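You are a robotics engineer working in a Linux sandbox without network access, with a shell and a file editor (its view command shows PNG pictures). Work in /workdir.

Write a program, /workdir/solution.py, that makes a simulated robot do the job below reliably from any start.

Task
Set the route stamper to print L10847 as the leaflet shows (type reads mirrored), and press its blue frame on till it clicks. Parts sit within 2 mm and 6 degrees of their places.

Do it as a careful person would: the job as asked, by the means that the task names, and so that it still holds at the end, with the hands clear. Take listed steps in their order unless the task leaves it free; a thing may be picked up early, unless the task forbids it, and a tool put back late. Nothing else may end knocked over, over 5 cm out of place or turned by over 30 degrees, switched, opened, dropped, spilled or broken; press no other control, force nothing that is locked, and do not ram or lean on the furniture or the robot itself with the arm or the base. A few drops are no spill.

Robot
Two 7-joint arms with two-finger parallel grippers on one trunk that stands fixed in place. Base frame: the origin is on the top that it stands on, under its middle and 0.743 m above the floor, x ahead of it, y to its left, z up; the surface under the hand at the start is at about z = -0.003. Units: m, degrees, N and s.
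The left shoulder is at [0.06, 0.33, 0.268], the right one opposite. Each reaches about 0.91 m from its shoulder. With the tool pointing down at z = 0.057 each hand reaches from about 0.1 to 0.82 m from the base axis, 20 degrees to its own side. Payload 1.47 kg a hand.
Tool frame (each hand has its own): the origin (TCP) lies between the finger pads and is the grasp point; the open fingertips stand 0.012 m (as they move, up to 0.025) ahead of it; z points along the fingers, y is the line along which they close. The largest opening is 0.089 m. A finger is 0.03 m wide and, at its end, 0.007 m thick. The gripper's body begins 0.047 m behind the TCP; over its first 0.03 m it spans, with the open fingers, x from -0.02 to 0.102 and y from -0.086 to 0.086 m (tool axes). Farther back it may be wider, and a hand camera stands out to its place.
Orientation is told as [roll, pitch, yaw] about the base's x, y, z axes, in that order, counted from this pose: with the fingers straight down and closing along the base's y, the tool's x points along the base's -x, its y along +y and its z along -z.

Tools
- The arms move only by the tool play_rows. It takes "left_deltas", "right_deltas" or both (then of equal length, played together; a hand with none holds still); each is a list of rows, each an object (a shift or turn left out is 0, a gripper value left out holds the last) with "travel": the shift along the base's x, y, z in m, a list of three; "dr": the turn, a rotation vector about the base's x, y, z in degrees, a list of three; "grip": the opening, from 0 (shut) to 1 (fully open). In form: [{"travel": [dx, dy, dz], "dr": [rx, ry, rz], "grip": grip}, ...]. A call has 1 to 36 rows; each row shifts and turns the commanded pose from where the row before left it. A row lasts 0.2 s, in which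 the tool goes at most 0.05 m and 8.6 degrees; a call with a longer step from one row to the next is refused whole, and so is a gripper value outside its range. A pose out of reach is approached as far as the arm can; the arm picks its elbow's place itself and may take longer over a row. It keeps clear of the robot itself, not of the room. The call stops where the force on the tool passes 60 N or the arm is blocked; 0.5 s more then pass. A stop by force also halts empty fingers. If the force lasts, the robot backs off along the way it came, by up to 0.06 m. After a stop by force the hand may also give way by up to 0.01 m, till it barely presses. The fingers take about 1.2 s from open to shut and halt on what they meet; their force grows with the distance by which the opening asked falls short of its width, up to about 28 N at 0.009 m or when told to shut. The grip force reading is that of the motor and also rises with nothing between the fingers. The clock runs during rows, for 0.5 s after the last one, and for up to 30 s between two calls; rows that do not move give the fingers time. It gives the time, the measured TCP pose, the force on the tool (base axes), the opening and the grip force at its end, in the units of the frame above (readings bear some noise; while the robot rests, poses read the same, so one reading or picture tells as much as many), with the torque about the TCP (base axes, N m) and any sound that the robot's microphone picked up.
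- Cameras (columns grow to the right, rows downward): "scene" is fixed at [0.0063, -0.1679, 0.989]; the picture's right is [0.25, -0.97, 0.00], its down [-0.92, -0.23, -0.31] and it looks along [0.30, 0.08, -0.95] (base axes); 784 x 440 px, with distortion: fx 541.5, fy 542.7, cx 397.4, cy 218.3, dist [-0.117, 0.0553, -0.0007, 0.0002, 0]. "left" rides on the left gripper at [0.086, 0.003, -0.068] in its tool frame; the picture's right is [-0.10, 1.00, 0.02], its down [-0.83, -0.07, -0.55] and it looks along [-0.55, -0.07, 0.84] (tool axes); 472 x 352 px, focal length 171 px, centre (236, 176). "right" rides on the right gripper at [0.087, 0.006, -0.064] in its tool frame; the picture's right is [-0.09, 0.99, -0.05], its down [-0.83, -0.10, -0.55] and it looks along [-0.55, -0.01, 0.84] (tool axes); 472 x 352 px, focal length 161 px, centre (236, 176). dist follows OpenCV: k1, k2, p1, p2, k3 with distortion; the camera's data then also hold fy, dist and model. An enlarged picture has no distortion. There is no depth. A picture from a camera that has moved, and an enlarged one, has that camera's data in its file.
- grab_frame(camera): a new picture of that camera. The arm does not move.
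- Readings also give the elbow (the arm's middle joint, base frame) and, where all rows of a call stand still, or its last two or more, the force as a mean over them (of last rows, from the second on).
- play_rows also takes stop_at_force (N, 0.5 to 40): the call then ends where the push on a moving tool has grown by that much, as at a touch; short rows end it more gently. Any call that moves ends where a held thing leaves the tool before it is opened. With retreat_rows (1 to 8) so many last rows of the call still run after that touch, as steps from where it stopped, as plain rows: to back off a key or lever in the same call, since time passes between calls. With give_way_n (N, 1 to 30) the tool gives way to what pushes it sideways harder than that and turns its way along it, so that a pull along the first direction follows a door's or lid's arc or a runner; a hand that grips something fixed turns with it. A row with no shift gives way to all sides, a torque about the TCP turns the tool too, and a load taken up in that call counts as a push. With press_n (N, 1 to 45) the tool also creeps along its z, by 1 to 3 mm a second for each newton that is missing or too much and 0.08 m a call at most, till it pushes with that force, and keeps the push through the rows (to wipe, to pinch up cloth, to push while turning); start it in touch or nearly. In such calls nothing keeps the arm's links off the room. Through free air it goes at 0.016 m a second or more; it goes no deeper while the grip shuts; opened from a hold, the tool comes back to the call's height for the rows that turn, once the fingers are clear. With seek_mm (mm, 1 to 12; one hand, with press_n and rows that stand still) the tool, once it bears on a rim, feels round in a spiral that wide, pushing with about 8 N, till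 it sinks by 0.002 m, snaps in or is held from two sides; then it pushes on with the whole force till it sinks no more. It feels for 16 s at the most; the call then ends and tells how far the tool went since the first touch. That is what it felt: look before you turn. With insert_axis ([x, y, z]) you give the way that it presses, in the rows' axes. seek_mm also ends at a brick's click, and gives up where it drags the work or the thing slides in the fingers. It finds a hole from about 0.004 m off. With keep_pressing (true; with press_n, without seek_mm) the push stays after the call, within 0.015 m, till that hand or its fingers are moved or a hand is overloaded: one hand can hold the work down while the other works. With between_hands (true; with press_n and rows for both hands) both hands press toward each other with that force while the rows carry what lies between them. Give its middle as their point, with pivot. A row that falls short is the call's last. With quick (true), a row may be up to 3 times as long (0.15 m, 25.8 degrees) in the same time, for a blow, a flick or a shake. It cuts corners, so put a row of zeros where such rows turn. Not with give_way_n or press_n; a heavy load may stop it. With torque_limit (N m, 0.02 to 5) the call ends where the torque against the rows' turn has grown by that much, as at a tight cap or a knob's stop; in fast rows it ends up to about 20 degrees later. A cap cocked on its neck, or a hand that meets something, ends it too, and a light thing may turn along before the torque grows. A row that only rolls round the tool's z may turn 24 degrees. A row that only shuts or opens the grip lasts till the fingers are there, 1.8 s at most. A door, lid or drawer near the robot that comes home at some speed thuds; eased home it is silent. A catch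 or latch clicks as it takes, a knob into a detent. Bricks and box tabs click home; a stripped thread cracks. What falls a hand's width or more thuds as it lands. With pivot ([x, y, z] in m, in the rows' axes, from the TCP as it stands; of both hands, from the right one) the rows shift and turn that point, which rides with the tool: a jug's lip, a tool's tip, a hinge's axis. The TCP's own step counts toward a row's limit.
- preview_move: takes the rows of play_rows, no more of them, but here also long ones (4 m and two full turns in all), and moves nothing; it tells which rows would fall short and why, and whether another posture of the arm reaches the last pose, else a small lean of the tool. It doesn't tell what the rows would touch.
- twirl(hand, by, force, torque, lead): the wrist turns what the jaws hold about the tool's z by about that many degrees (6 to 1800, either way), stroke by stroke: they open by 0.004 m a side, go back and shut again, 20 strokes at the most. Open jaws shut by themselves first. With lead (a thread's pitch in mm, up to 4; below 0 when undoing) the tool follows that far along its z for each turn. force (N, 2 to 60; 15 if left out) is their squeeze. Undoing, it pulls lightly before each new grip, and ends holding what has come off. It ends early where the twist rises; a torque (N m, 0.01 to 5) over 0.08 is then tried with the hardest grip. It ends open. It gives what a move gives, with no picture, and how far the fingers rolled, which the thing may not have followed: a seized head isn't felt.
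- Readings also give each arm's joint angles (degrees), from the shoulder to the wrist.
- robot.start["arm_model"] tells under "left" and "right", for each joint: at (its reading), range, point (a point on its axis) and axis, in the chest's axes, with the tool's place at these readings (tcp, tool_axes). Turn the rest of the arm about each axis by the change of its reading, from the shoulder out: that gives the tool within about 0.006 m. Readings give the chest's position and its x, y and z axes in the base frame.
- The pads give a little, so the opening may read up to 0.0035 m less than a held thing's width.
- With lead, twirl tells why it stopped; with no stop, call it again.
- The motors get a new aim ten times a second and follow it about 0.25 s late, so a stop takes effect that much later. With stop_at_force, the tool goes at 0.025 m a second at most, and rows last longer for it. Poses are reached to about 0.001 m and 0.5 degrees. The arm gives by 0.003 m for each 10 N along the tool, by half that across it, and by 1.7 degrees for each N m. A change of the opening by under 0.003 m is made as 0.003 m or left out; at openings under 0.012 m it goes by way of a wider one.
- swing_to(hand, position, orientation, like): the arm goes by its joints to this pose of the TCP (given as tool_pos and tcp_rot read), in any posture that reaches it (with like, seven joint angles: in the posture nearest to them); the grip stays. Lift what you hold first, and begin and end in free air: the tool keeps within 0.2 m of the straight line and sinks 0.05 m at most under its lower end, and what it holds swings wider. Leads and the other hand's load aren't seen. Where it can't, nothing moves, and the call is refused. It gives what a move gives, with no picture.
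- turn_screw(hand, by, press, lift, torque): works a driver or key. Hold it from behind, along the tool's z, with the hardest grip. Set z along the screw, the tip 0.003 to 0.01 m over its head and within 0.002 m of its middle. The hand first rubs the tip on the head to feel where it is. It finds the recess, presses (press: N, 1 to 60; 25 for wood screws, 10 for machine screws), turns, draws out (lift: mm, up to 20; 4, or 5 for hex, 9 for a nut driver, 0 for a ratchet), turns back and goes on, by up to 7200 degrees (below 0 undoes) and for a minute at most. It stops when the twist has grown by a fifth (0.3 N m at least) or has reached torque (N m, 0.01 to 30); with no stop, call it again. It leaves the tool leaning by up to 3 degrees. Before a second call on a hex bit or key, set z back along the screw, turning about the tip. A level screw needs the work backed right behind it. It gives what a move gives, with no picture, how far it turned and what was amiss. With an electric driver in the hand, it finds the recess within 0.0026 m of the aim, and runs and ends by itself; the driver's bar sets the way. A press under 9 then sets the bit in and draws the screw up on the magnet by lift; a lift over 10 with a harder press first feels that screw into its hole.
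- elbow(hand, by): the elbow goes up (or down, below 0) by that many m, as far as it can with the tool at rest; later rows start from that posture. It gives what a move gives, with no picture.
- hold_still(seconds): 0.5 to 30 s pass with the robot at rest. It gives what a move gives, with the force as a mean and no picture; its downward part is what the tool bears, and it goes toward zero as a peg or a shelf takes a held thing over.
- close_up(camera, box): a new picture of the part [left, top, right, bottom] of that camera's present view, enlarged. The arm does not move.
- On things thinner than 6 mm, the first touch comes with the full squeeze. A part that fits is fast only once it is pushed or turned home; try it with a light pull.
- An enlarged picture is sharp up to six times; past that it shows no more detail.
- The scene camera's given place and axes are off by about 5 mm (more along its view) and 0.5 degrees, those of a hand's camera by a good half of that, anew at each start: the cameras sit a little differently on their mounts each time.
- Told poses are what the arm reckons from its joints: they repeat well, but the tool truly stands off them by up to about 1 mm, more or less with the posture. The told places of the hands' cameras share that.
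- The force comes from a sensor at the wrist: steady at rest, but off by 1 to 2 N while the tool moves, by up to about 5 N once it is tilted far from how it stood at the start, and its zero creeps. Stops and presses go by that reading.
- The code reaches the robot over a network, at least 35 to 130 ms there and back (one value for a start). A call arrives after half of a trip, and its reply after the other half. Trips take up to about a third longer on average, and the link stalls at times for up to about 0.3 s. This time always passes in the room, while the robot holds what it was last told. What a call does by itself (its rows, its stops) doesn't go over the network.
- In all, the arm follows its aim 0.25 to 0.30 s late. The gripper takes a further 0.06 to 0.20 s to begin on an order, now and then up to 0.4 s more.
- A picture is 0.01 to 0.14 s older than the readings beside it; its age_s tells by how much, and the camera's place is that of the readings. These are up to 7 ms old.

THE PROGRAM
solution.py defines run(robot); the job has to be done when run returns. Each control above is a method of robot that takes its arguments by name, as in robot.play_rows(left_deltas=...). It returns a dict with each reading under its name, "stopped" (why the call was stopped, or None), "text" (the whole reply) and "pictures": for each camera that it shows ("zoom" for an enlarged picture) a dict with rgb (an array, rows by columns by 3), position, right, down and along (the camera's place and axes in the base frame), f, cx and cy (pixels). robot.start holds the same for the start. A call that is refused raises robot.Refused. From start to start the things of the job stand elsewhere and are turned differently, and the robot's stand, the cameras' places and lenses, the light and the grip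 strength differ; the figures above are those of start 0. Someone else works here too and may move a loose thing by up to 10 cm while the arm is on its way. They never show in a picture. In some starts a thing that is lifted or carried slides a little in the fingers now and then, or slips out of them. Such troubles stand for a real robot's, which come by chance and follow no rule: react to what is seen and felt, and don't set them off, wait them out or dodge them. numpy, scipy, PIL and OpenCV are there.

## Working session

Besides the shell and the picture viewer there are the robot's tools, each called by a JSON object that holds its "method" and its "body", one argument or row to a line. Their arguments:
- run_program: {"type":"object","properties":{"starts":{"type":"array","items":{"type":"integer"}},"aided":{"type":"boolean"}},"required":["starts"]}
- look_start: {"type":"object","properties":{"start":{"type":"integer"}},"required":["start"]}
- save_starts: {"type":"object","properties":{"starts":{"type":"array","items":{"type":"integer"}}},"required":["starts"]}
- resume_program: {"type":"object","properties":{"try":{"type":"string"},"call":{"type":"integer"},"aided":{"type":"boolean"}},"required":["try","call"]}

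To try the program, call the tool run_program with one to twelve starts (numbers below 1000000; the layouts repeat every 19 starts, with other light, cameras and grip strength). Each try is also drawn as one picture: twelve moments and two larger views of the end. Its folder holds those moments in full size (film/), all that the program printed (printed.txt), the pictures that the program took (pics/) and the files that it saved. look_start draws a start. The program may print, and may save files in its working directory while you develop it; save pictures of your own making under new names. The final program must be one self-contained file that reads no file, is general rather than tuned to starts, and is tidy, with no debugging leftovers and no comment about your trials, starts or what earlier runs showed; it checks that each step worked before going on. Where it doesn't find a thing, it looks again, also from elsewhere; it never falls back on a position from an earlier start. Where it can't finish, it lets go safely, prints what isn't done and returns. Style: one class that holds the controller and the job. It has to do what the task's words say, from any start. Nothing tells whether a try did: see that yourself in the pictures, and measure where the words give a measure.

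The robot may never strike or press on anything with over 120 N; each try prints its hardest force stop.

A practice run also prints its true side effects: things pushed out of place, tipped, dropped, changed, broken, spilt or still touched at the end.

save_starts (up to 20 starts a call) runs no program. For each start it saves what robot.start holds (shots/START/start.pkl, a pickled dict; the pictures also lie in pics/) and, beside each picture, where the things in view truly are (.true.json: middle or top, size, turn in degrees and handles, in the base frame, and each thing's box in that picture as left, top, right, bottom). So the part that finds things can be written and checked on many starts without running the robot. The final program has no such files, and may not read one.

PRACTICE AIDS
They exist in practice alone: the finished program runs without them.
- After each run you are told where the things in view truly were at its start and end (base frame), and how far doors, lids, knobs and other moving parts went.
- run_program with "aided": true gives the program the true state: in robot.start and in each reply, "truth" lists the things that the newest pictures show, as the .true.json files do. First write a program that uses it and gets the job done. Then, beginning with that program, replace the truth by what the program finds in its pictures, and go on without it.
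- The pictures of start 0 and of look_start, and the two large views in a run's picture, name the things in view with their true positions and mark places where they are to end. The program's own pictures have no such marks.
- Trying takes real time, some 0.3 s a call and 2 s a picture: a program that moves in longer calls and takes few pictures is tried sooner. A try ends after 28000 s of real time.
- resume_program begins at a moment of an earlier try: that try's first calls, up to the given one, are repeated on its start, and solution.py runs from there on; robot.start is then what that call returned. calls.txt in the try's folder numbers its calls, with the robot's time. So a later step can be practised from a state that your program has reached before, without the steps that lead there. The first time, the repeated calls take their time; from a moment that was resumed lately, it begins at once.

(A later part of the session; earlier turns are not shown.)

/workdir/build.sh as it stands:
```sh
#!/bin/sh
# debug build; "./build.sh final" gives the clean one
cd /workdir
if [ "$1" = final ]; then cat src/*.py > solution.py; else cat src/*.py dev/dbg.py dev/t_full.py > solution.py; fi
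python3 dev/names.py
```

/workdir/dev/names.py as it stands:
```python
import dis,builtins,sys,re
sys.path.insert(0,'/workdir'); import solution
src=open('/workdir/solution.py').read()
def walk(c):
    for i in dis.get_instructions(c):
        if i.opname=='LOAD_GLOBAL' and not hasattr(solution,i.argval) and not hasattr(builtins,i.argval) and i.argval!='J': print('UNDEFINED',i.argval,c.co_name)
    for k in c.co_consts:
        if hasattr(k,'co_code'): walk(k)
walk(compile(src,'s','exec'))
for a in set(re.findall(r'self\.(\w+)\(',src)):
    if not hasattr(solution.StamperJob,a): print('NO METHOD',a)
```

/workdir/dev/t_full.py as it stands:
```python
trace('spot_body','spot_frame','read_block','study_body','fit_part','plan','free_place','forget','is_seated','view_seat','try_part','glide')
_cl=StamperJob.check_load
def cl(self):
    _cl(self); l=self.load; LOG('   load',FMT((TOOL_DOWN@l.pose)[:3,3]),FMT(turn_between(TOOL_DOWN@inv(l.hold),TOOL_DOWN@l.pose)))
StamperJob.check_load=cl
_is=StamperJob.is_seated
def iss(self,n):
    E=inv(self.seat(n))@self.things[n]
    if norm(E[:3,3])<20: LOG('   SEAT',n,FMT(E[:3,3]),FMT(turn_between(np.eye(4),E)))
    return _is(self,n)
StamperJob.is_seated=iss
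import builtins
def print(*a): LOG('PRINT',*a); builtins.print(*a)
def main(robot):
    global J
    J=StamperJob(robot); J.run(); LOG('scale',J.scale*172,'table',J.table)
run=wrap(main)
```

{"method": "run_program", "body": {
  "starts": [570003,570009,570008],
  "aided": true
}}

```text
start 570003: the program ran to its end; ended at 544 s after 538 calls; force stops 0; side effects: none; picture: runs/044_start570003/film.png
truly, at the start (base frame, m): route stamper body middle [0.325, -0.055, 0.019], turned -95.0 degrees; figure four type block middle [0.215, 0.224, 0.02], turned 148.0 degrees; figure zero type block middle [0.226, 0.084, 0.02], turned 16.0 degrees; figure seven type block middle [0.299, 0.241, 0.02], turned 83.0 degrees; figure one type block middle [0.317, 0.174, 0.02], turned 90.0 degrees; letter l type block middle [0.4, 0.251, 0.02], turned 52.0 degrees; figure eight type block middle [0.414, 0.117, 0.02], turned -64.0 degrees; blue locking frame middle [0.324, -0.272, 0.018], turned -88.0 degrees; route stamper leaflet middle [0.566, 0.02, 0.129], turned -81.0 degrees; figure three type block middle [0.384, 0.187, 0.02], turned -81.0 degrees; figure six type block middle [0.317, 0.123, 0.02], turned -84.0 degrees; letter h type block middle [0.233, 0.164, 0.02], turned -81.0 degrees; type board middle [0.308, 0.176, 0.001], turned -81.0 degrees; frame rest middle [0.324, -0.272, 0.005], turned -88.0 degrees
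truly, at the end (base frame, m): route stamper body middle [0.324, -0.055, 0.019], turned -95.0 degrees; figure four type block middle [0.327, -0.022, 0.035], turned -95.0 degrees; figure zero type block middle [0.324, -0.066, 0.035], turned 85.0 degrees; figure seven type block middle [0.33, 0.0, 0.035], turned -95.0 degrees; figure one type block middle [0.322, -0.088, 0.035], turned -95.0 degrees; letter l type block middle [0.32, -0.111, 0.035], turned -95.0 degrees; figure eight type block middle [0.325, -0.044, 0.035], turned -95.0 degrees; blue locking frame middle [0.275, -0.038, 0.022], turned 83.0 degrees; figure three type block middle [0.384, 0.187, 0.02], turned -81.0 degrees; figure six type block middle [0.317, 0.123, 0.02], turned -84.0 degrees; type board middle [0.308, 0.176, 0.001], turned -81.0 degrees; letter h type block middle [0.233, 0.164, 0.02], turned -81.0 degrees; route stamper leaflet middle [0.566, 0.02, 0.129], turned -81.0 degrees
TRUE [ 12. -15.  15.] 9 24
Setback with the frame: TEST DROP.
TRUE [-13. -51. -11.] 178 90
Setback with the frame: TEST DROP.
Stopped: the frame is not to be found. Not set: the frame.

start 570009: the program ran to its end; ended at 510 s after 516 calls; force stops 0; side effects: none; picture: runs/044_start570009/film.png
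truly, at the start (base frame, m): route stamper body middle [0.289, -0.097, 0.021], turned -89.0 degrees; figure four type block middle [0.253, 0.16, 0.022], turned -47.0 degrees; figure zero type block middle [0.32, 0.039, 0.022], turned -93.0 degrees; figure seven type block middle [0.176, 0.208, 0.014], turned -90.0 degrees; figure one type block middle [0.334, 0.178, 0.022], turned -75.0 degrees; letter l type block middle [0.389, 0.074, 0.022], turned -8.0 degrees; figure eight type block middle [0.206, 0.019, 0.022], turned 112.0 degrees; blue locking frame middle [0.366, -0.32, 0.019], turned -62.0 degrees; route stamper leaflet middle [0.558, -0.014, 0.132], turned -78.0 degrees; figure three type block middle [0.367, 0.131, 0.022], turned -79.0 degrees; frame rest middle [0.354, -0.325, 0.007], turned -96.0 degrees; figure six type block middle [0.305, 0.063, 0.022], turned -82.0 degrees; type board middle [0.295, 0.116, 0.003], turned -79.0 degrees; letter h type block middle [0.223, 0.102, 0.022], turned -79.0 degrees; small orange t-shirt middle [0.702, -0.405, 0.029], its own corners (two of the hem, then the upper outer ends) [[0.656, -0.401, 0.001], [0.675, -0.407, 0.001], [0.761, -0.36, 0.0], [0.618, -0.409, 0.0]], the middle of its top edge [0.717, -0.335, 0.004], 22% lying open
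truly, at the end (base frame, m): route stamper body middle [0.29, -0.098, 0.021], turned -89.0 degrees; figure four type block middle [0.289, -0.065, 0.038], turned -90.0 degrees; figure zero type block middle [0.29, -0.109, 0.038], turned 91.0 degrees; figure seven type block middle [0.289, -0.043, 0.038], turned -89.0 degrees; figure one type block middle [0.29, -0.131, 0.038], turned 91.0 degrees; letter l type block middle [0.291, -0.153, 0.038], turned -89.0 degrees; figure eight type block middle [0.289, -0.087, 0.038], turned -90.0 degrees; blue locking frame middle [0.29, -0.098, 0.041], turned -90.0 degrees; figure six type block middle [0.305, 0.063, 0.022], turned -82.0 degrees; letter h type block middle [0.223, 0.102, 0.022], turned -79.0 degrees; type board middle [0.295, 0.116, 0.003], turned -79.0 degrees; figure three type block middle [0.367, 0.131, 0.022], turned -79.0 degrees; route stamper leaflet middle [0.558, -0.014, 0.132], turned -78.0 degrees; frame rest middle [0.354, -0.325, 0.007], turned -96.0 degrees
Setback with block 1: it is not where it was seen.
TRUE [  0.  61. -31.] 179 0
Setback with the frame: TEST DROP.
TRUE [ -0.  83. -31.] 1 180
Setback with the frame: TEST DROP.
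TRUE [-10. -61. -31.] 2 180
Setback with the frame: TEST DROP.
TRUE [ -7. -96. -31.] -22 180
Setback with the frame: TEST DROP.
The stamper is set to print L10847 and its frame has clicked on.

start 570008: the program ran to its end; ended at 674 s after 676 calls; force stops 0; side effects: none; picture: runs/044_start570008/film.png
truly, at the start (base frame, m): route stamper body middle [0.314, 0.039, 0.015], turned -68.0 degrees; figure four type block middle [0.26, 0.334, 0.016], turned 178.0 degrees; figure zero type block middle [0.305, 0.332, 0.016], turned 88.0 degrees; figure seven type block middle [0.3, 0.362, 0.016], turned 83.0 degrees; figure one type block middle [0.453, 0.224, 0.016], turned -18.0 degrees; letter l type block middle [0.23, 0.234, 0.008], turned -25.0 degrees; figure eight type block middle [0.376, 0.355, 0.016], turned -51.0 degrees; blue locking frame middle [0.216, -0.169, 0.013], turned -118.0 degrees; route stamper leaflet middle [0.573, 0.094, 0.124], turned -101.0 degrees; figure three type block middle [0.44, 0.298, 0.016], turned -90.0 degrees; letter h type block middle [0.292, 0.298, 0.016], turned -90.0 degrees; type board middle [0.366, 0.298, -0.004], turned -90.0 degrees; figure six type block middle [0.366, 0.241, 0.016], turned -93.0 degrees
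truly, at the end (base frame, m): route stamper body middle [0.314, 0.04, 0.015], turned -68.0 degrees; figure four type block middle [0.301, 0.072, 0.033], turned -68.0 degrees; figure zero type block middle [0.319, 0.029, 0.033], turned -68.0 degrees; figure seven type block middle [0.292, 0.095, 0.033], turned -68.0 degrees; figure one type block middle [0.328, 0.007, 0.033], turned 112.0 degrees; letter l type block middle [0.336, -0.015, 0.033], turned -68.0 degrees; figure eight type block middle [0.309, 0.051, 0.033], turned -68.0 degrees; blue locking frame middle [0.314, 0.04, 0.037], turned -68.0 degrees; figure six type block middle [0.366, 0.241, 0.016], turned -93.0 degrees; route stamper leaflet middle [0.573, 0.094, 0.124], turned -101.0 degrees; frame rest middle [0.217, -0.168, 0.0], turned -118.0 degrees; letter h type block middle [0.292, 0.297, 0.016], turned -89.0 degrees; type board middle [0.366, 0.298, -0.004], turned -90.0 degrees; figure three type block middle [0.44, 0.298, 0.016], turned -90.0 degrees
Setback with block 7: it is not where it was seen.
Setback with the frame: it is not where it was seen.
TRUE [ -3. -55. -36.] 0 0
Setback with the frame: TEST DROP.
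TRUE [ -8.  59. -36.] -178 0
Setback with the frame: TEST DROP.
TRUE [  7. -36. -14.] -180 69
Setback with the frame: TEST DROP.
Setback with the frame: there is no way to take it.
Setback with the frame: there is no way to take it.
Setback with the frame: there is no way to take it.
TRUE [  4. -82. -31.] -1 177
Setback with the frame: TEST DROP.
The stamper is set to print L10847 and its frame has clicked on.
```

```bash
cd /workdir && ./build.sh final && awk 'length>120' solution.py; wc -l solution.py; grep -n "truth\|open(\|pickle\|print(" solution.py; python3 -c "import ast;ast.parse(open('solution.py').read())"; cat dev/judge.py
```

```text
1740 solution.py
1714:                print(f"Setback with {title(name)}: {setback}.")
1726:                print(f"Setback in withdrawing: {setback}.")
1732:            print(f"The stamper is set to print {CODE} and its frame has clicked on.")
1735:            print(f"Stopped: {trouble}. Not set: {', '.join(missing)}.")
# judge.py RUN... : compact verdict from the last truth in rec.pkl (aided runs)
import sys,glob,pickle,numpy as np
N={'letter l':'L','figure one':'1','figure zero':'0','figure eight':'8','figure four':'4','figure seven':'7'}
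for run in sys.argv[1:]:
  for d in sorted(glob.glob(f'/workdir/runs/{run}*')):
    st,log=pickle.load(open(d+'/rec.pkl','rb')); first={};last={}
    for o in [st]+[l[2] for l in log]:
        if isinstance(o,dict):
            for t in o.get('truth') or []: first.setdefault(t['name'],t); last[t['name']]=t
    L=open(d+'/log.txt').read().split('\n')
    el=[o for _,_,o in log if isinstance(o,dict) and 'left_elbow' in o]
    print(d[14:],len(log),'calls; refused',sum('REFUSED' in l for l in L),'stops',sum('stopped in' in l for l in L),'elbow y',max(o['left_elbow'][1] for o in el),min(o['right_elbow'][1] for o in el),
      'maxF',round(max(np.linalg.norm(o[h+'_ft_force']) for o in el for h in('left','right')),1))
    for i,l in enumerate(L):
        if 'TRUTH' in l and not any(k in l for k in N) or 'PRINT S' in l or 'Trace' in l: print('   ',i+1,l[:130])
        elif "['" in l and 'snap' not in l and "['hardest" not in l and "['stops" not in l: print('   ',i+1,l[l.index("['"):].replace(' hand out of reach, approached as far as the arm can','')[:90])
```

{"method": "run_program", "body": {
  "starts": [760000,760001,760002,760003,760004,760005,760006,760007,760008,760009]
}}

```text
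start 760000: the program ran to its end; ended at 275 s after 320 calls; force stops 0; side effects: none; picture: runs/045_start760000/film.png
truly, at the start (base frame, m): route stamper body middle [0.331, -0.159, 0.02], turned -179.0 degrees; figure four type block middle [0.362, 0.092, 0.021], turned 63.0 degrees; figure zero type block middle [0.228, 0.002, 0.018], turned 60.0 degrees; figure seven type block middle [0.309, 0.004, 0.021], turned 6.0 degrees; figure one type block middle [0.36, 0.14, 0.021], turned -101.0 degrees; letter l type block middle [0.243, 0.154, 0.013], turned -9.0 degrees; figure eight type block middle [0.43, -0.038, 0.021], turned 3.0 degrees; blue locking frame middle [0.251, -0.406, 0.015], turned 19.0 degrees; route stamper leaflet middle [0.58, -0.166, 0.13], turned -94.0 degrees; figure three type block middle [0.432, 0.051, 0.021], turned -100.0 degrees; letter h type block middle [0.292, 0.076, 0.021], turned -100.0 degrees; figure six type block middle [0.351, 0.005, 0.021], turned -103.0 degrees; type board middle [0.362, 0.064, 0.001], turned -100.0 degrees; frame rest middle [0.248, -0.396, 0.005], turned -92.0 degrees; small orange t-shirt middle [0.581, -0.624, 0.031], its own corners (two of the hem, then the upper outer ends) [[0.52, -0.653, -0.001], [0.542, -0.669, 0.01], [0.624, -0.677, -0.002], [0.521, -0.603, -0.002]], the middle of its top edge [0.595, -0.616, -0.001], 17% lying open
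truly, at the end (base frame, m): route stamper body middle [0.336, -0.158, 0.02], turned -178.0 degrees; figure four type block middle [0.37, -0.158, 0.037], turned -178.0 degrees; figure zero type block middle [0.325, -0.159, 0.037], turned 1.0 degrees; figure seven type block middle [0.393, -0.157, 0.037], turned -179.0 degrees; figure one type block middle [0.302, -0.159, 0.037], turned 1.0 degrees; letter l type block middle [0.279, -0.16, 0.037], turned -178.0 degrees; figure eight type block middle [0.347, -0.158, 0.037], turned -178.0 degrees; blue locking frame middle [0.336, -0.158, 0.041], turned 2.0 degrees; figure six type block middle [0.351, 0.005, 0.021], turned -103.0 degrees; route stamper leaflet middle [0.58, -0.166, 0.13], turned -94.0 degrees; figure three type block middle [0.432, 0.051, 0.021], turned -100.0 degrees; type board middle [0.362, 0.064, 0.001], turned -100.0 degrees; letter h type block middle [0.292, 0.076, 0.021], turned -100.0 degrees; frame rest middle [0.248, -0.396, 0.005], turned -92.0 degrees
The stamper is set to print L10847 and its frame has clicked on.

start 760001: the program ran to its end; ended at 340 s after 363 calls; force stops 0; side effects: none; picture: runs/045_start760001/film.png
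truly, at the start (base frame, m): route stamper body middle [0.218, -0.18, 0.023], turned 2.0 degrees; figure four type block middle [0.267, 0.131, 0.023], turned -63.0 degrees; figure zero type block middle [0.201, 0.117, 0.023], turned -178.0 degrees; figure seven type block middle [0.357, 0.116, 0.023], turned -137.0 degrees; figure one type block middle [0.199, 0.169, 0.019], turned -12.0 degrees; letter l type block middle [0.315, 0.142, 0.023], turned -93.0 degrees; figure eight type block middle [0.348, -0.019, 0.023], turned 27.0 degrees; blue locking frame middle [0.236, -0.411, 0.017], turned 163.0 degrees; figure three type block middle [0.353, 0.07, 0.023], turned -87.0 degrees; route stamper leaflet middle [0.512, -0.172, 0.131], turned -91.0 degrees; type board middle [0.281, 0.066, 0.003], turned -87.0 degrees; figure six type block middle [0.284, 0.009, 0.023], turned -90.0 degrees; letter h type block middle [0.209, 0.062, 0.023], turned -87.0 degrees; frame rest middle [0.22, -0.422, 0.007], turned -90.0 degrees
truly, at the end (base frame, m): route stamper body middle [0.217, -0.18, 0.023], turned 2.0 degrees; figure four type block middle [0.253, -0.179, 0.041], turned -178.0 degrees; figure zero type block middle [0.205, -0.181, 0.041], turned -178.0 degrees; figure seven type block middle [0.277, -0.179, 0.041], turned -178.0 degrees; figure one type block middle [0.181, -0.182, 0.041], turned 2.0 degrees; letter l type block middle [0.157, -0.182, 0.041], turned -178.0 degrees; figure eight type block middle [0.229, -0.18, 0.041], turned -178.0 degrees; blue locking frame middle [0.217, -0.18, 0.045], turned -178.0 degrees; figure six type block middle [0.284, 0.009, 0.023], turned -90.0 degrees; letter h type block middle [0.209, 0.062, 0.023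], turned -87.0 degrees; frame rest middle [0.22, -0.422, 0.007], turned -90.0 degrees; route stamper leaflet middle [0.512, -0.172, 0.131], turned -91.0 degrees; type board middle [0.281, 0.066, 0.003], turned -87.0 degrees; figure three type block middle [0.353, 0.07, 0.023], turned -87.0 degrees
The stamper is set to print L10847 and its frame has clicked on.

start 760002: the program ran to its end; ended at 345 s after 348 calls; force stops 0; side effects: none; picture: runs/045_start760002/film.png
truly, at the start (base frame, m): route stamper body middle [0.229, -0.151, 0.014], turned -92.0 degrees; figure four type block middle [0.241, 0.161, 0.015], turned 180.0 degrees; figure zero type block middle [0.183, 0.102, 0.015], turned -40.0 degrees; figure seven type block middle [0.338, 0.168, 0.015], turned -1.0 degrees; figure one type block middle [0.262, 0.18, 0.015], turned -8.0 degrees; letter l type block middle [0.318, -0.001, 0.015], turned 117.0 degrees; figure eight type block middle [0.365, 0.014, 0.015], turned -51.0 degrees; blue locking frame middle [0.203, -0.382, 0.012], turned -101.0 degrees; route stamper leaflet middle [0.498, -0.146, 0.125], turned -96.0 degrees; figure three type block middle [0.355, 0.081, 0.015], turned -99.0 degrees; type board middle [0.286, 0.092, -0.004], turned -99.0 degrees; figure six type block middle [0.277, 0.033, 0.015], turned -102.0 degrees; letter h type block middle [0.218, 0.102, 0.015], turned -99.0 degrees; frame rest middle [0.203, -0.382, 0.0], turned -101.0 degrees
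truly, at the end (base frame, m): route stamper body middle [0.23, -0.151, 0.014], turned -93.0 degrees; figure four type block middle [0.231, -0.119, 0.03], turned -93.0 degrees; figure zero type block middle [0.229, -0.162, 0.03], turned -93.0 degrees; figure seven type block middle [0.233, -0.097, 0.03], turned -93.0 degrees; figure one type block middle [0.229, -0.184, 0.03], turned 87.0 degrees; letter l type block middle [0.228, -0.206, 0.03], turned -93.0 degrees; figure eight type block middle [0.23, -0.141, 0.03], turned -93.0 degrees; blue locking frame middle [0.23, -0.151, 0.034], turned 87.0 degrees; figure six type block middle [0.277, 0.033, 0.015], turned -102.0 degrees; route stamper leaflet middle [0.498, -0.146, 0.125], turned -96.0 degrees; frame rest middle [0.203, -0.382, 0.0], turned -101.0 degrees; letter h type block middle [0.218, 0.102, 0.015], turned -99.0 degrees; type board middle [0.286, 0.092, -0.004], turned -99.0 degrees; figure three type block middle [0.355, 0.081, 0.015], turned -99.0 degrees
Setback with the frame: the fingers met something.
The stamper is set to print L10847 and its frame has clicked on.

start 760003: the program ran to its end; ended at 282 s after 332 calls; force stops 0; side effects: none; picture: runs/045_start760003/film.png
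truly, at the start (base frame, m): route stamper body middle [0.325, -0.055, 0.019], turned -95.0 degrees; figure four type block middle [0.215, 0.224, 0.02], turned 148.0 degrees; figure zero type block middle [0.226, 0.084, 0.02], turned 16.0 degrees; figure seven type block middle [0.299, 0.241, 0.02], turned 83.0 degrees; figure one type block middle [0.317, 0.174, 0.02], turned 90.0 degrees; letter l type block middle [0.4, 0.251, 0.02], turned 52.0 degrees; figure eight type block middle [0.414, 0.117, 0.02], turned -64.0 degrees; blue locking frame middle [0.324, -0.272, 0.018], turned -88.0 degrees; route stamper leaflet middle [0.566, 0.02, 0.129], turned -81.0 degrees; figure three type block middle [0.384, 0.187, 0.02], turned -81.0 degrees; figure six type block middle [0.317, 0.123, 0.02], turned -84.0 degrees; frame rest middle [0.324, -0.272, 0.005], turned -88.0 degrees; type board middle [0.308, 0.176, 0.001], turned -81.0 degrees; letter h type block middle [0.233, 0.164, 0.02], turned -81.0 degrees; small orange t-shirt middle [0.644, -0.408, 0.026], its own corners (two of the hem, then the upper outer ends) [[0.648, -0.484, -0.002], [0.618, -0.437, -0.002], [0.661, -0.358, -0.002], [0.727, -0.423, -0.002]], the middle of its top edge [0.607, -0.341, 0.003], 21% lying open
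truly, at the end (base frame, m): route stamper body middle [0.327, -0.055, 0.019], turned -95.0 degrees; figure four type block middle [0.329, -0.022, 0.035], turned -95.0 degrees; figure zero type block middle [0.325, -0.066, 0.035], turned 85.0 degrees; figure seven type block middle [0.331, 0.0, 0.035], turned -95.0 degrees; figure one type block middle [0.324, -0.088, 0.035], turned -95.0 degrees; letter l type block middle [0.322, -0.11, 0.035], turned -95.0 degrees; figure eight type block middle [0.327, -0.044, 0.035], turned -95.0 degrees; blue locking frame middle [0.327, -0.055, 0.039], turned -95.0 degrees; figure six type block middle [0.317, 0.123, 0.02], turned -84.0 degrees; route stamper leaflet middle [0.566, 0.02, 0.129], turned -81.0 degrees; frame rest middle [0.324, -0.272, 0.005], turned -88.0 degrees; letter h type block middle [0.233, 0.164, 0.02], turned -81.0 degrees; type board middle [0.308, 0.176, 0.001], turned -81.0 degrees; figure three type block middle [0.384, 0.187, 0.02], turned -81.0 degrees
Setback with block L: it is not where it was seen.
The stamper is set to print L10847 and its frame has clicked on.

start 760004: the program ran to its end; ended at 287 s after 311 calls; force stops 0; side effects: none; picture: runs/045_start760004/film.png
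truly, at the start (base frame, m): route stamper body middle [0.363, -0.074, 0.012], turned -125.0 degrees; figure four type block middle [0.206, 0.212, 0.013], turned 112.0 degrees; figure zero type block middle [0.394, 0.132, 0.013], turned 98.0 degrees; figure seven type block middle [0.432, 0.089, 0.013], turned 152.0 degrees; figure one type block middle [0.257, 0.217, 0.013], turned -64.0 degrees; letter l type block middle [0.224, 0.101, 0.013], turned 12.0 degrees; figure eight type block middle [0.381, 0.245, 0.013], turned -115.0 degrees; blue locking frame middle [0.334, -0.327, 0.011], turned 83.0 degrees; route stamper leaflet middle [0.589, -0.039, 0.123], turned -80.0 degrees; frame rest middle [0.343, -0.308, -0.001], turned -74.0 degrees; figure six type block middle [0.319, 0.107, 0.013], turned -88.0 degrees; figure three type block middle [0.388, 0.174, 0.013], turned -85.0 degrees; type board middle [0.313, 0.167, -0.005], turned -85.0 degrees; letter h type block middle [0.238, 0.16, 0.013], turned -85.0 degrees
truly, at the end (base frame, m): route stamper body middle [0.364, -0.076, 0.012], turned -125.0 degrees; figure four type block middle [0.381, -0.05, 0.027], turned -125.0 degrees; figure zero type block middle [0.357, -0.084, 0.027], turned -125.0 degrees; figure seven type block middle [0.393, -0.033, 0.027], turned -125.0 degrees; figure one type block middle [0.345, -0.101, 0.027], turned 55.0 degrees; letter l type block middle [0.333, -0.118, 0.027], turned -125.0 degrees; figure eight type block middle [0.369, -0.067, 0.027], turned -125.0 degrees; blue locking frame middle [0.364, -0.076, 0.031], turned 55.0 degrees; route stamper leaflet middle [0.589, -0.039, 0.123], turned -80.0 degrees; figure six type block middle [0.319, 0.107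, 0.013], turned -88.0 degrees; frame rest middle [0.343, -0.308, -0.001], turned -74.0 degrees; figure three type block middle [0.388, 0.174, 0.013], turned -85.0 degrees; type board middle [0.313, 0.167, -0.005], turned -85.0 degrees; letter h type block middle [0.238, 0.16, 0.013], turned -85.0 degrees
The stamper is set to print L10847 and its frame has clicked on.

start 760005: the program ran to its end; ended at 397 s after 468 calls; force stops 0; side effects: none; picture: runs/045_start760005/film.png
truly, at the start (base frame, m): route stamper body middle [0.288, -0.064, 0.014], turned -80.0 degrees; figure four type block middle [0.261, 0.236, 0.015], turned 163.0 degrees; figure zero type block middle [0.214, 0.104, 0.015], turned -110.0 degrees; figure seven type block middle [0.385, 0.082, 0.007], turned -69.0 degrees; figure one type block middle [0.346, 0.252, 0.015], turned -111.0 degrees; letter l type block middle [0.408, 0.282, 0.012], turned -140.0 degrees; figure eight type block middle [0.227, 0.051, 0.001], turned -128.0 degrees; blue locking frame middle [0.338, -0.284, 0.011], turned -112.0 degrees; route stamper leaflet middle [0.592, -0.051, 0.124], turned -82.0 degrees; figure three type block middle [0.387, 0.185, 0.015], turned -81.0 degrees; type board middle [0.311, 0.173, -0.004], turned -81.0 degrees; figure six type block middle [0.319, 0.122, 0.015], turned -84.0 degrees; letter h type block middle [0.236, 0.161, 0.015], turned -81.0 degrees; frame rest middle [0.344, -0.268, -0.001], turned -99.0 degrees
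truly, at the end (base frame, m): route stamper body middle [0.289, -0.062, 0.014], turned -79.0 degrees; figure four type block middle [0.283, -0.029, 0.03], turned -79.0 degrees; figure zero type block middle [0.291, -0.072, 0.03], turned 101.0 degrees; figure seven type block middle [0.279, -0.008, 0.03], turned -79.0 degrees; figure one type block middle [0.295, -0.095, 0.03], turned -79.0 degrees; letter l type block middle [0.299, -0.116, 0.03], turned -79.0 degrees; figure eight type block middle [0.287, -0.051, 0.03], turned -79.0 degrees; blue locking frame middle [0.289, -0.062, 0.034], turned -79.0 degrees; figure six type block middle [0.323, 0.121, 0.015], turned -83.0 degrees; frame rest middle [0.344, -0.268, -0.001], turned -99.0 degrees; letter h type block middle [0.239, 0.159, 0.015], turned -80.0 degrees; type board middle [0.314, 0.172, -0.004], turned -80.0 degrees; figure three type block middle [0.39, 0.185, 0.015], turned -80.0 degrees; route stamper leaflet middle [0.592, -0.051, 0.124], turned -82.0 degrees
The stamper is set to print L10847 and its frame has clicked on.

start 760006: the program ran to its end; ended at 940 s after 683 calls; force stops 0; side effects: none; picture: runs/045_start760006/film.png
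truly, at the start (base frame, m): route stamper body middle [0.285, -0.046, 0.018], turned 82.0 degrees; figure four type block middle [0.236, 0.262, 0.02], turned -59.0 degrees; figure zero type block middle [0.091, 0.099, 0.012], turned 127.0 degrees; figure seven type block middle [0.176, 0.254, 0.02], turned 54.0 degrees; figure one type block middle [0.031, 0.198, 0.012], turned 14.0 degrees; letter l type block middle [0.108, 0.236, 0.02], turned -86.0 degrees; figure eight type block middle [0.216, 0.31, 0.012], turned 63.0 degrees; blue locking frame middle [0.371, -0.258, 0.014], turned 66.0 degrees; route stamper leaflet middle [0.445, 0.195, 0.13], turned -62.0 degrees; figure six type block middle [0.222, 0.138, 0.02], turned -68.0 degrees; figure three type block middle [0.259, 0.215, 0.02], turned -65.0 degrees; frame rest middle [0.389, -0.257, 0.006], turned -46.0 degrees
truly, at the end (base frame, m): route stamper body middle [0.287, -0.047, 0.018], turned 82.0 degrees; figure four type block middle [0.291, -0.016, 0.034], turned -98.0 degrees; figure zero type block middle [0.285, -0.057, 0.034], turned 82.0 degrees; figure seven type block middle [0.294, 0.005, 0.034], turned -98.0 degrees; figure one type block middle [0.282, -0.078, 0.034], turned -98.0 degrees; letter l type block middle [0.279, -0.099, 0.034], turned -98.0 degrees; figure eight type block middle [0.288, -0.036, 0.034], turned -98.0 degrees; blue locking frame middle [0.287, -0.047, 0.037], turned 82.0 degrees; figure six type block middle [0.222, 0.137, 0.02], turned -68.0 degrees; frame rest middle [0.389, -0.257, 0.006], turned -46.0 degrees; letter h type block middle [0.138, 0.157, 0.02], turned -65.0 degrees; route stamper leaflet middle [0.445, 0.195, 0.13], turned -62.0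 degrees; type board middle [0.199, 0.186, 0.002], turned -65.0 degrees; figure three type block middle [0.259, 0.215, 0.02], turned -65.0 degrees
Setback with block L: the arm does not get there.
Setback with block L: the arm does not get there.
Setback with block 1: it slipped out of the fingers.
Setback with block 4: it slipped out of the fingers.
The stamper is set to print L10847 and its frame has clicked on.

start 760007: the program ran to its end; ended at 301 s after 357 calls; force stops 0; side effects: none; picture: runs/045_start760007/film.png
truly, at the start (base frame, m): route stamper body middle [0.249, -0.205, 0.021], turned 172.0 degrees; figure four type block middle [0.297, 0.145, 0.021], turned 95.0 degrees; figure zero type block middle [0.375, 0.089, 0.021], turned 175.0 degrees; figure seven type block middle [0.272, -0.045, 0.018], turned -25.0 degrees; figure one type block middle [0.398, 0.122, 0.021], turned 152.0 degrees; letter l type block middle [0.447, 0.073, 0.021], turned -10.0 degrees; figure eight type block middle [0.27, 0.019, 0.021], turned -64.0 degrees; blue locking frame middle [0.211, -0.401, 0.018], turned 83.0 degrees; figure three type block middle [0.426, 0.035, 0.021], turned -101.0 degrees; route stamper leaflet middle [0.516, -0.252, 0.131], turned -105.0 degrees; figure six type block middle [0.342, -0.007, 0.021], turned -104.0 degrees; letter h type block middle [0.279, 0.063, 0.021], turned -101.0 degrees; type board middle [0.352, 0.049, 0.002], turned -101.0 degrees; frame rest middle [0.195, -0.423, 0.006], turned -96.0 degrees
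truly, at the end (base frame, m): route stamper body middle [0.25, -0.206, 0.021], turned 172.0 degrees; figure four type block middle [0.215, -0.2, 0.039], turned -8.0 degrees; figure zero type block middle [0.261, -0.207, 0.039], turned -8.0 degrees; figure seven type block middle [0.193, -0.197, 0.039], turned -8.0 degrees; figure one type block middle [0.284, -0.21, 0.039], turned -8.0 degrees; letter l type block middle [0.307, -0.214, 0.039], turned -8.0 degrees; figure eight type block middle [0.238, -0.203, 0.039], turned -8.0 degrees; blue locking frame middle [0.25, -0.206, 0.042], turned 172.0 degrees; figure six type block middle [0.342, -0.007, 0.021], turned -104.0 degrees; route stamper leaflet middle [0.516, -0.252, 0.131], turned -105.0 degrees; frame rest middle [0.195, -0.423, 0.006], turned -96.0 degrees; letter h type block middle [0.279, 0.063, 0.021], turned -101.0 degrees; type board middle [0.352, 0.049, 0.002], turned -101.0 degrees; figure three type block middle [0.426, 0.035, 0.021], turned -101.0 degrees
Setback with block L: it is not where it was seen.
Setback with block 1: it slipped out of the fingers.
The stamper is set to print L10847 and its frame has clicked on.

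start 760008: the program ran to its end; ended at 354 s after 363 calls; force stops 0; side effects: none; picture: runs/045_start760008/film.png
truly, at the start (base frame, m): route stamper body middle [0.314, 0.039, 0.015], turned -68.0 degrees; figure four type block middle [0.26, 0.334, 0.016], turned 178.0 degrees; figure zero type block middle [0.304, 0.332, 0.016], turned 88.0 degrees; figure seven type block middle [0.3, 0.362, 0.016], turned 83.0 degrees; figure one type block middle [0.453, 0.224, 0.016], turned -18.0 degrees; letter l type block middle [0.23, 0.235, 0.008], turned -25.0 degrees; figure eight type block middle [0.376, 0.355, 0.016], turned -51.0 degrees; blue locking frame middle [0.216, -0.169, 0.013], turned -118.0 degrees; route stamper leaflet middle [0.573, 0.094, 0.124], turned -101.0 degrees; figure three type block middle [0.44, 0.298, 0.016], turned -90.0 degrees; figure six type block middle [0.365, 0.241, 0.016], turned -93.0 degrees; type board middle [0.365, 0.298, -0.004], turned -90.0 degrees; letter h type block middle [0.291, 0.298, 0.016], turned -90.0 degrees
truly, at the end (base frame, m): route stamper body middle [0.315, 0.039, 0.015], turned -68.0 degrees; figure four type block middle [0.302, 0.072, 0.033], turned -68.0 degrees; figure zero type block middle [0.32, 0.029, 0.033], turned -68.0 degrees; figure seven type block middle [0.293, 0.094, 0.033], turned -68.0 degrees; figure one type block middle [0.328, 0.007, 0.033], turned 112.0 degrees; letter l type block middle [0.338, -0.016, 0.033], turned -68.0 degrees; figure eight type block middle [0.311, 0.051, 0.033], turned -68.0 degrees; blue locking frame middle [0.315, 0.039, 0.037], turned 112.0 degrees; figure six type block middle [0.365, 0.241, 0.016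], turned -93.0 degrees; route stamper leaflet middle [0.573, 0.094, 0.124], turned -101.0 degrees; frame rest middle [0.216, -0.169, 0.0], turned -118.0 degrees; letter h type block middle [0.291, 0.298, 0.016], turned -90.0 degrees; type board middle [0.365, 0.298, -0.004], turned -90.0 degrees; figure three type block middle [0.44, 0.298, 0.016], turned -90.0 degrees; red end stop middle [0.32, -0.132, -0.236], turned -98.0 degrees; yellow guide bar middle [0.335, -0.028, -0.26], turned -8.0 degrees
Setback with the frame: it slipped out of the fingers.
Setback with the frame: it slipped out of the fingers.
The stamper is set to print L10847 and its frame has clicked on.

start 760009: the program ran to its end; ended at 400 s after 425 calls; force stops 0; side effects: none; picture: runs/045_start760009/film.png
truly, at the start (base frame, m): route stamper body middle [0.289, -0.097, 0.021], turned -89.0 degrees; figure four type block middle [0.253, 0.16, 0.022], turned -47.0 degrees; figure zero type block middle [0.32, 0.039, 0.022], turned -93.0 degrees; figure seven type block middle [0.176, 0.208, 0.014], turned -90.0 degrees; figure one type block middle [0.334, 0.178, 0.022], turned -75.0 degrees; letter l type block middle [0.389, 0.074, 0.022], turned -8.0 degrees; figure eight type block middle [0.206, 0.019, 0.022], turned 112.0 degrees; blue locking frame middle [0.366, -0.32, 0.019], turned -62.0 degrees; figure three type block middle [0.367, 0.131, 0.022], turned -79.0 degrees; route stamper leaflet middle [0.558, -0.014, 0.132], turned -78.0 degrees; figure six type block middle [0.305, 0.063, 0.022], turned -82.0 degrees; type board middle [0.295, 0.116, 0.003], turned -79.0 degrees; letter h type block middle [0.223, 0.102, 0.022], turned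 -79.0 degrees; frame rest middle [0.354, -0.325, 0.007], turned -96.0 degrees; small orange t-shirt middle [0.702, -0.405, 0.029], its own corners (two of the hem, then the upper outer ends) [[0.656, -0.401, 0.001], [0.675, -0.407, 0.001], [0.761, -0.36, 0.0], [0.618, -0.409, 0.0]], the middle of its top edge [0.717, -0.335, 0.004], 22% lying open
truly, at the end (base frame, m): route stamper body middle [0.289, -0.097, 0.021], turned -89.0 degrees; figure four type block middle [0.289, -0.064, 0.038], turned -89.0 degrees; figure zero type block middle [0.289, -0.108, 0.038], turned 91.0 degrees; figure seven type block middle [0.288, -0.042, 0.038], turned -89.0 degrees; figure one type block middle [0.29, -0.129, 0.038], turned 91.0 degrees; letter l type block middle [0.29, -0.152, 0.038], turned -89.0 degrees; figure eight type block middle [0.289, -0.086, 0.038], turned -89.0 degrees; blue locking frame middle [0.289, -0.097, 0.041], turned 91.0 degrees; figure six type block middle [0.305, 0.063, 0.022], turned -82.0 degrees; letter h type block middle [0.223, 0.102, 0.022], turned -79.0 degrees; type board middle [0.295, 0.116, 0.003], turned -79.0 degrees; figure three type block middle [0.367, 0.131, 0.022], turned -79.0 degrees; route stamper leaflet middle [0.558, -0.014, 0.132], turned -78.0 degrees; frame rest middle [0.354, -0.325, 0.007], turned -96.0 degrees
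Setback with block 1: it is not where it was seen.
Setback with block 7: it slipped out of the fingers.
The stamper is set to print L10847 and its frame has clicked on.
```

View /workdir/runs/045_start760006/film.png

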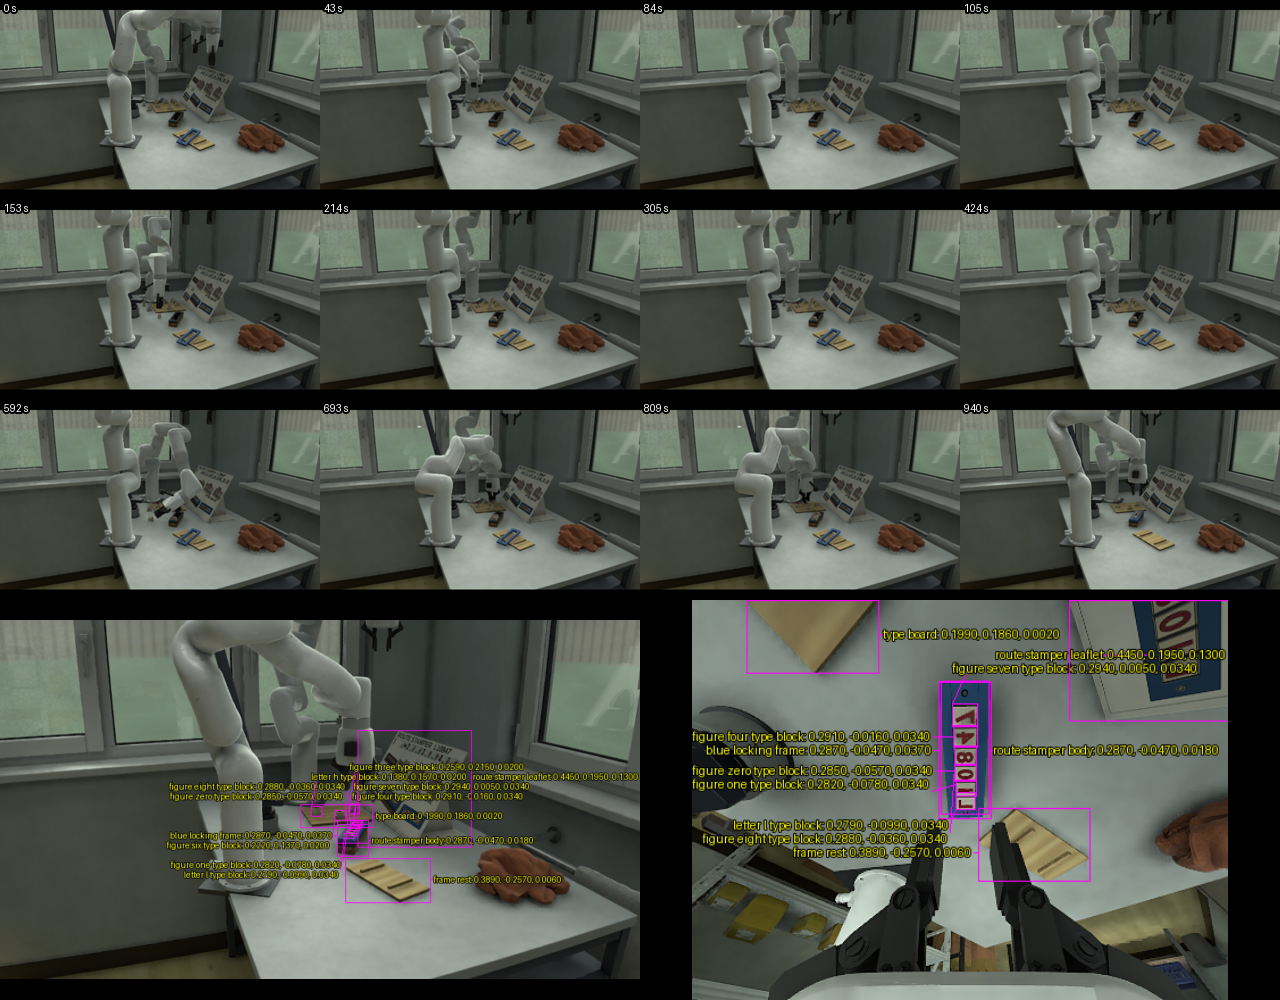

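```bash
cd /workdir && ls runs/045_start760003/pics | tail -4; ls runs/045_start760003/film; python3 - <<'E'
import cv2,glob,numpy as np
a=cv2.imread(sorted(glob.glob('/workdir/runs/045_start760003/pics/*.png'))[-1])
b=cv2.imread('/workdir/start0/pics/000_scene.png')
fs=sorted(glob.glob('/workdir/runs/045_start760003/film/*.png')); c=cv2.imread(fs[-1]); print(a.shape,c.shape)
h=480
cv2.imwrite('/tmp/a.png',np.hstack([cv2.resize(x,(x.shape[1]*h//x.shape[0],h),interpolation=cv2.INTER_CUBIC) for x in (a,c[c.shape[0]//5:,c.shape[1]//3:])]))
E
```

```text
345_zoom.json
345_zoom.png
351_zoom.json
351_zoom.png
00_0s.png
01_18s.png
02_36s.png
03_59s.png
04_83s.png
05_104s.png
06_123s.png
07_146s.png
08_172s.png
09_203s.png
10_240s.png
11_282s.png
(352, 472, 3) (400, 640, 3)
```

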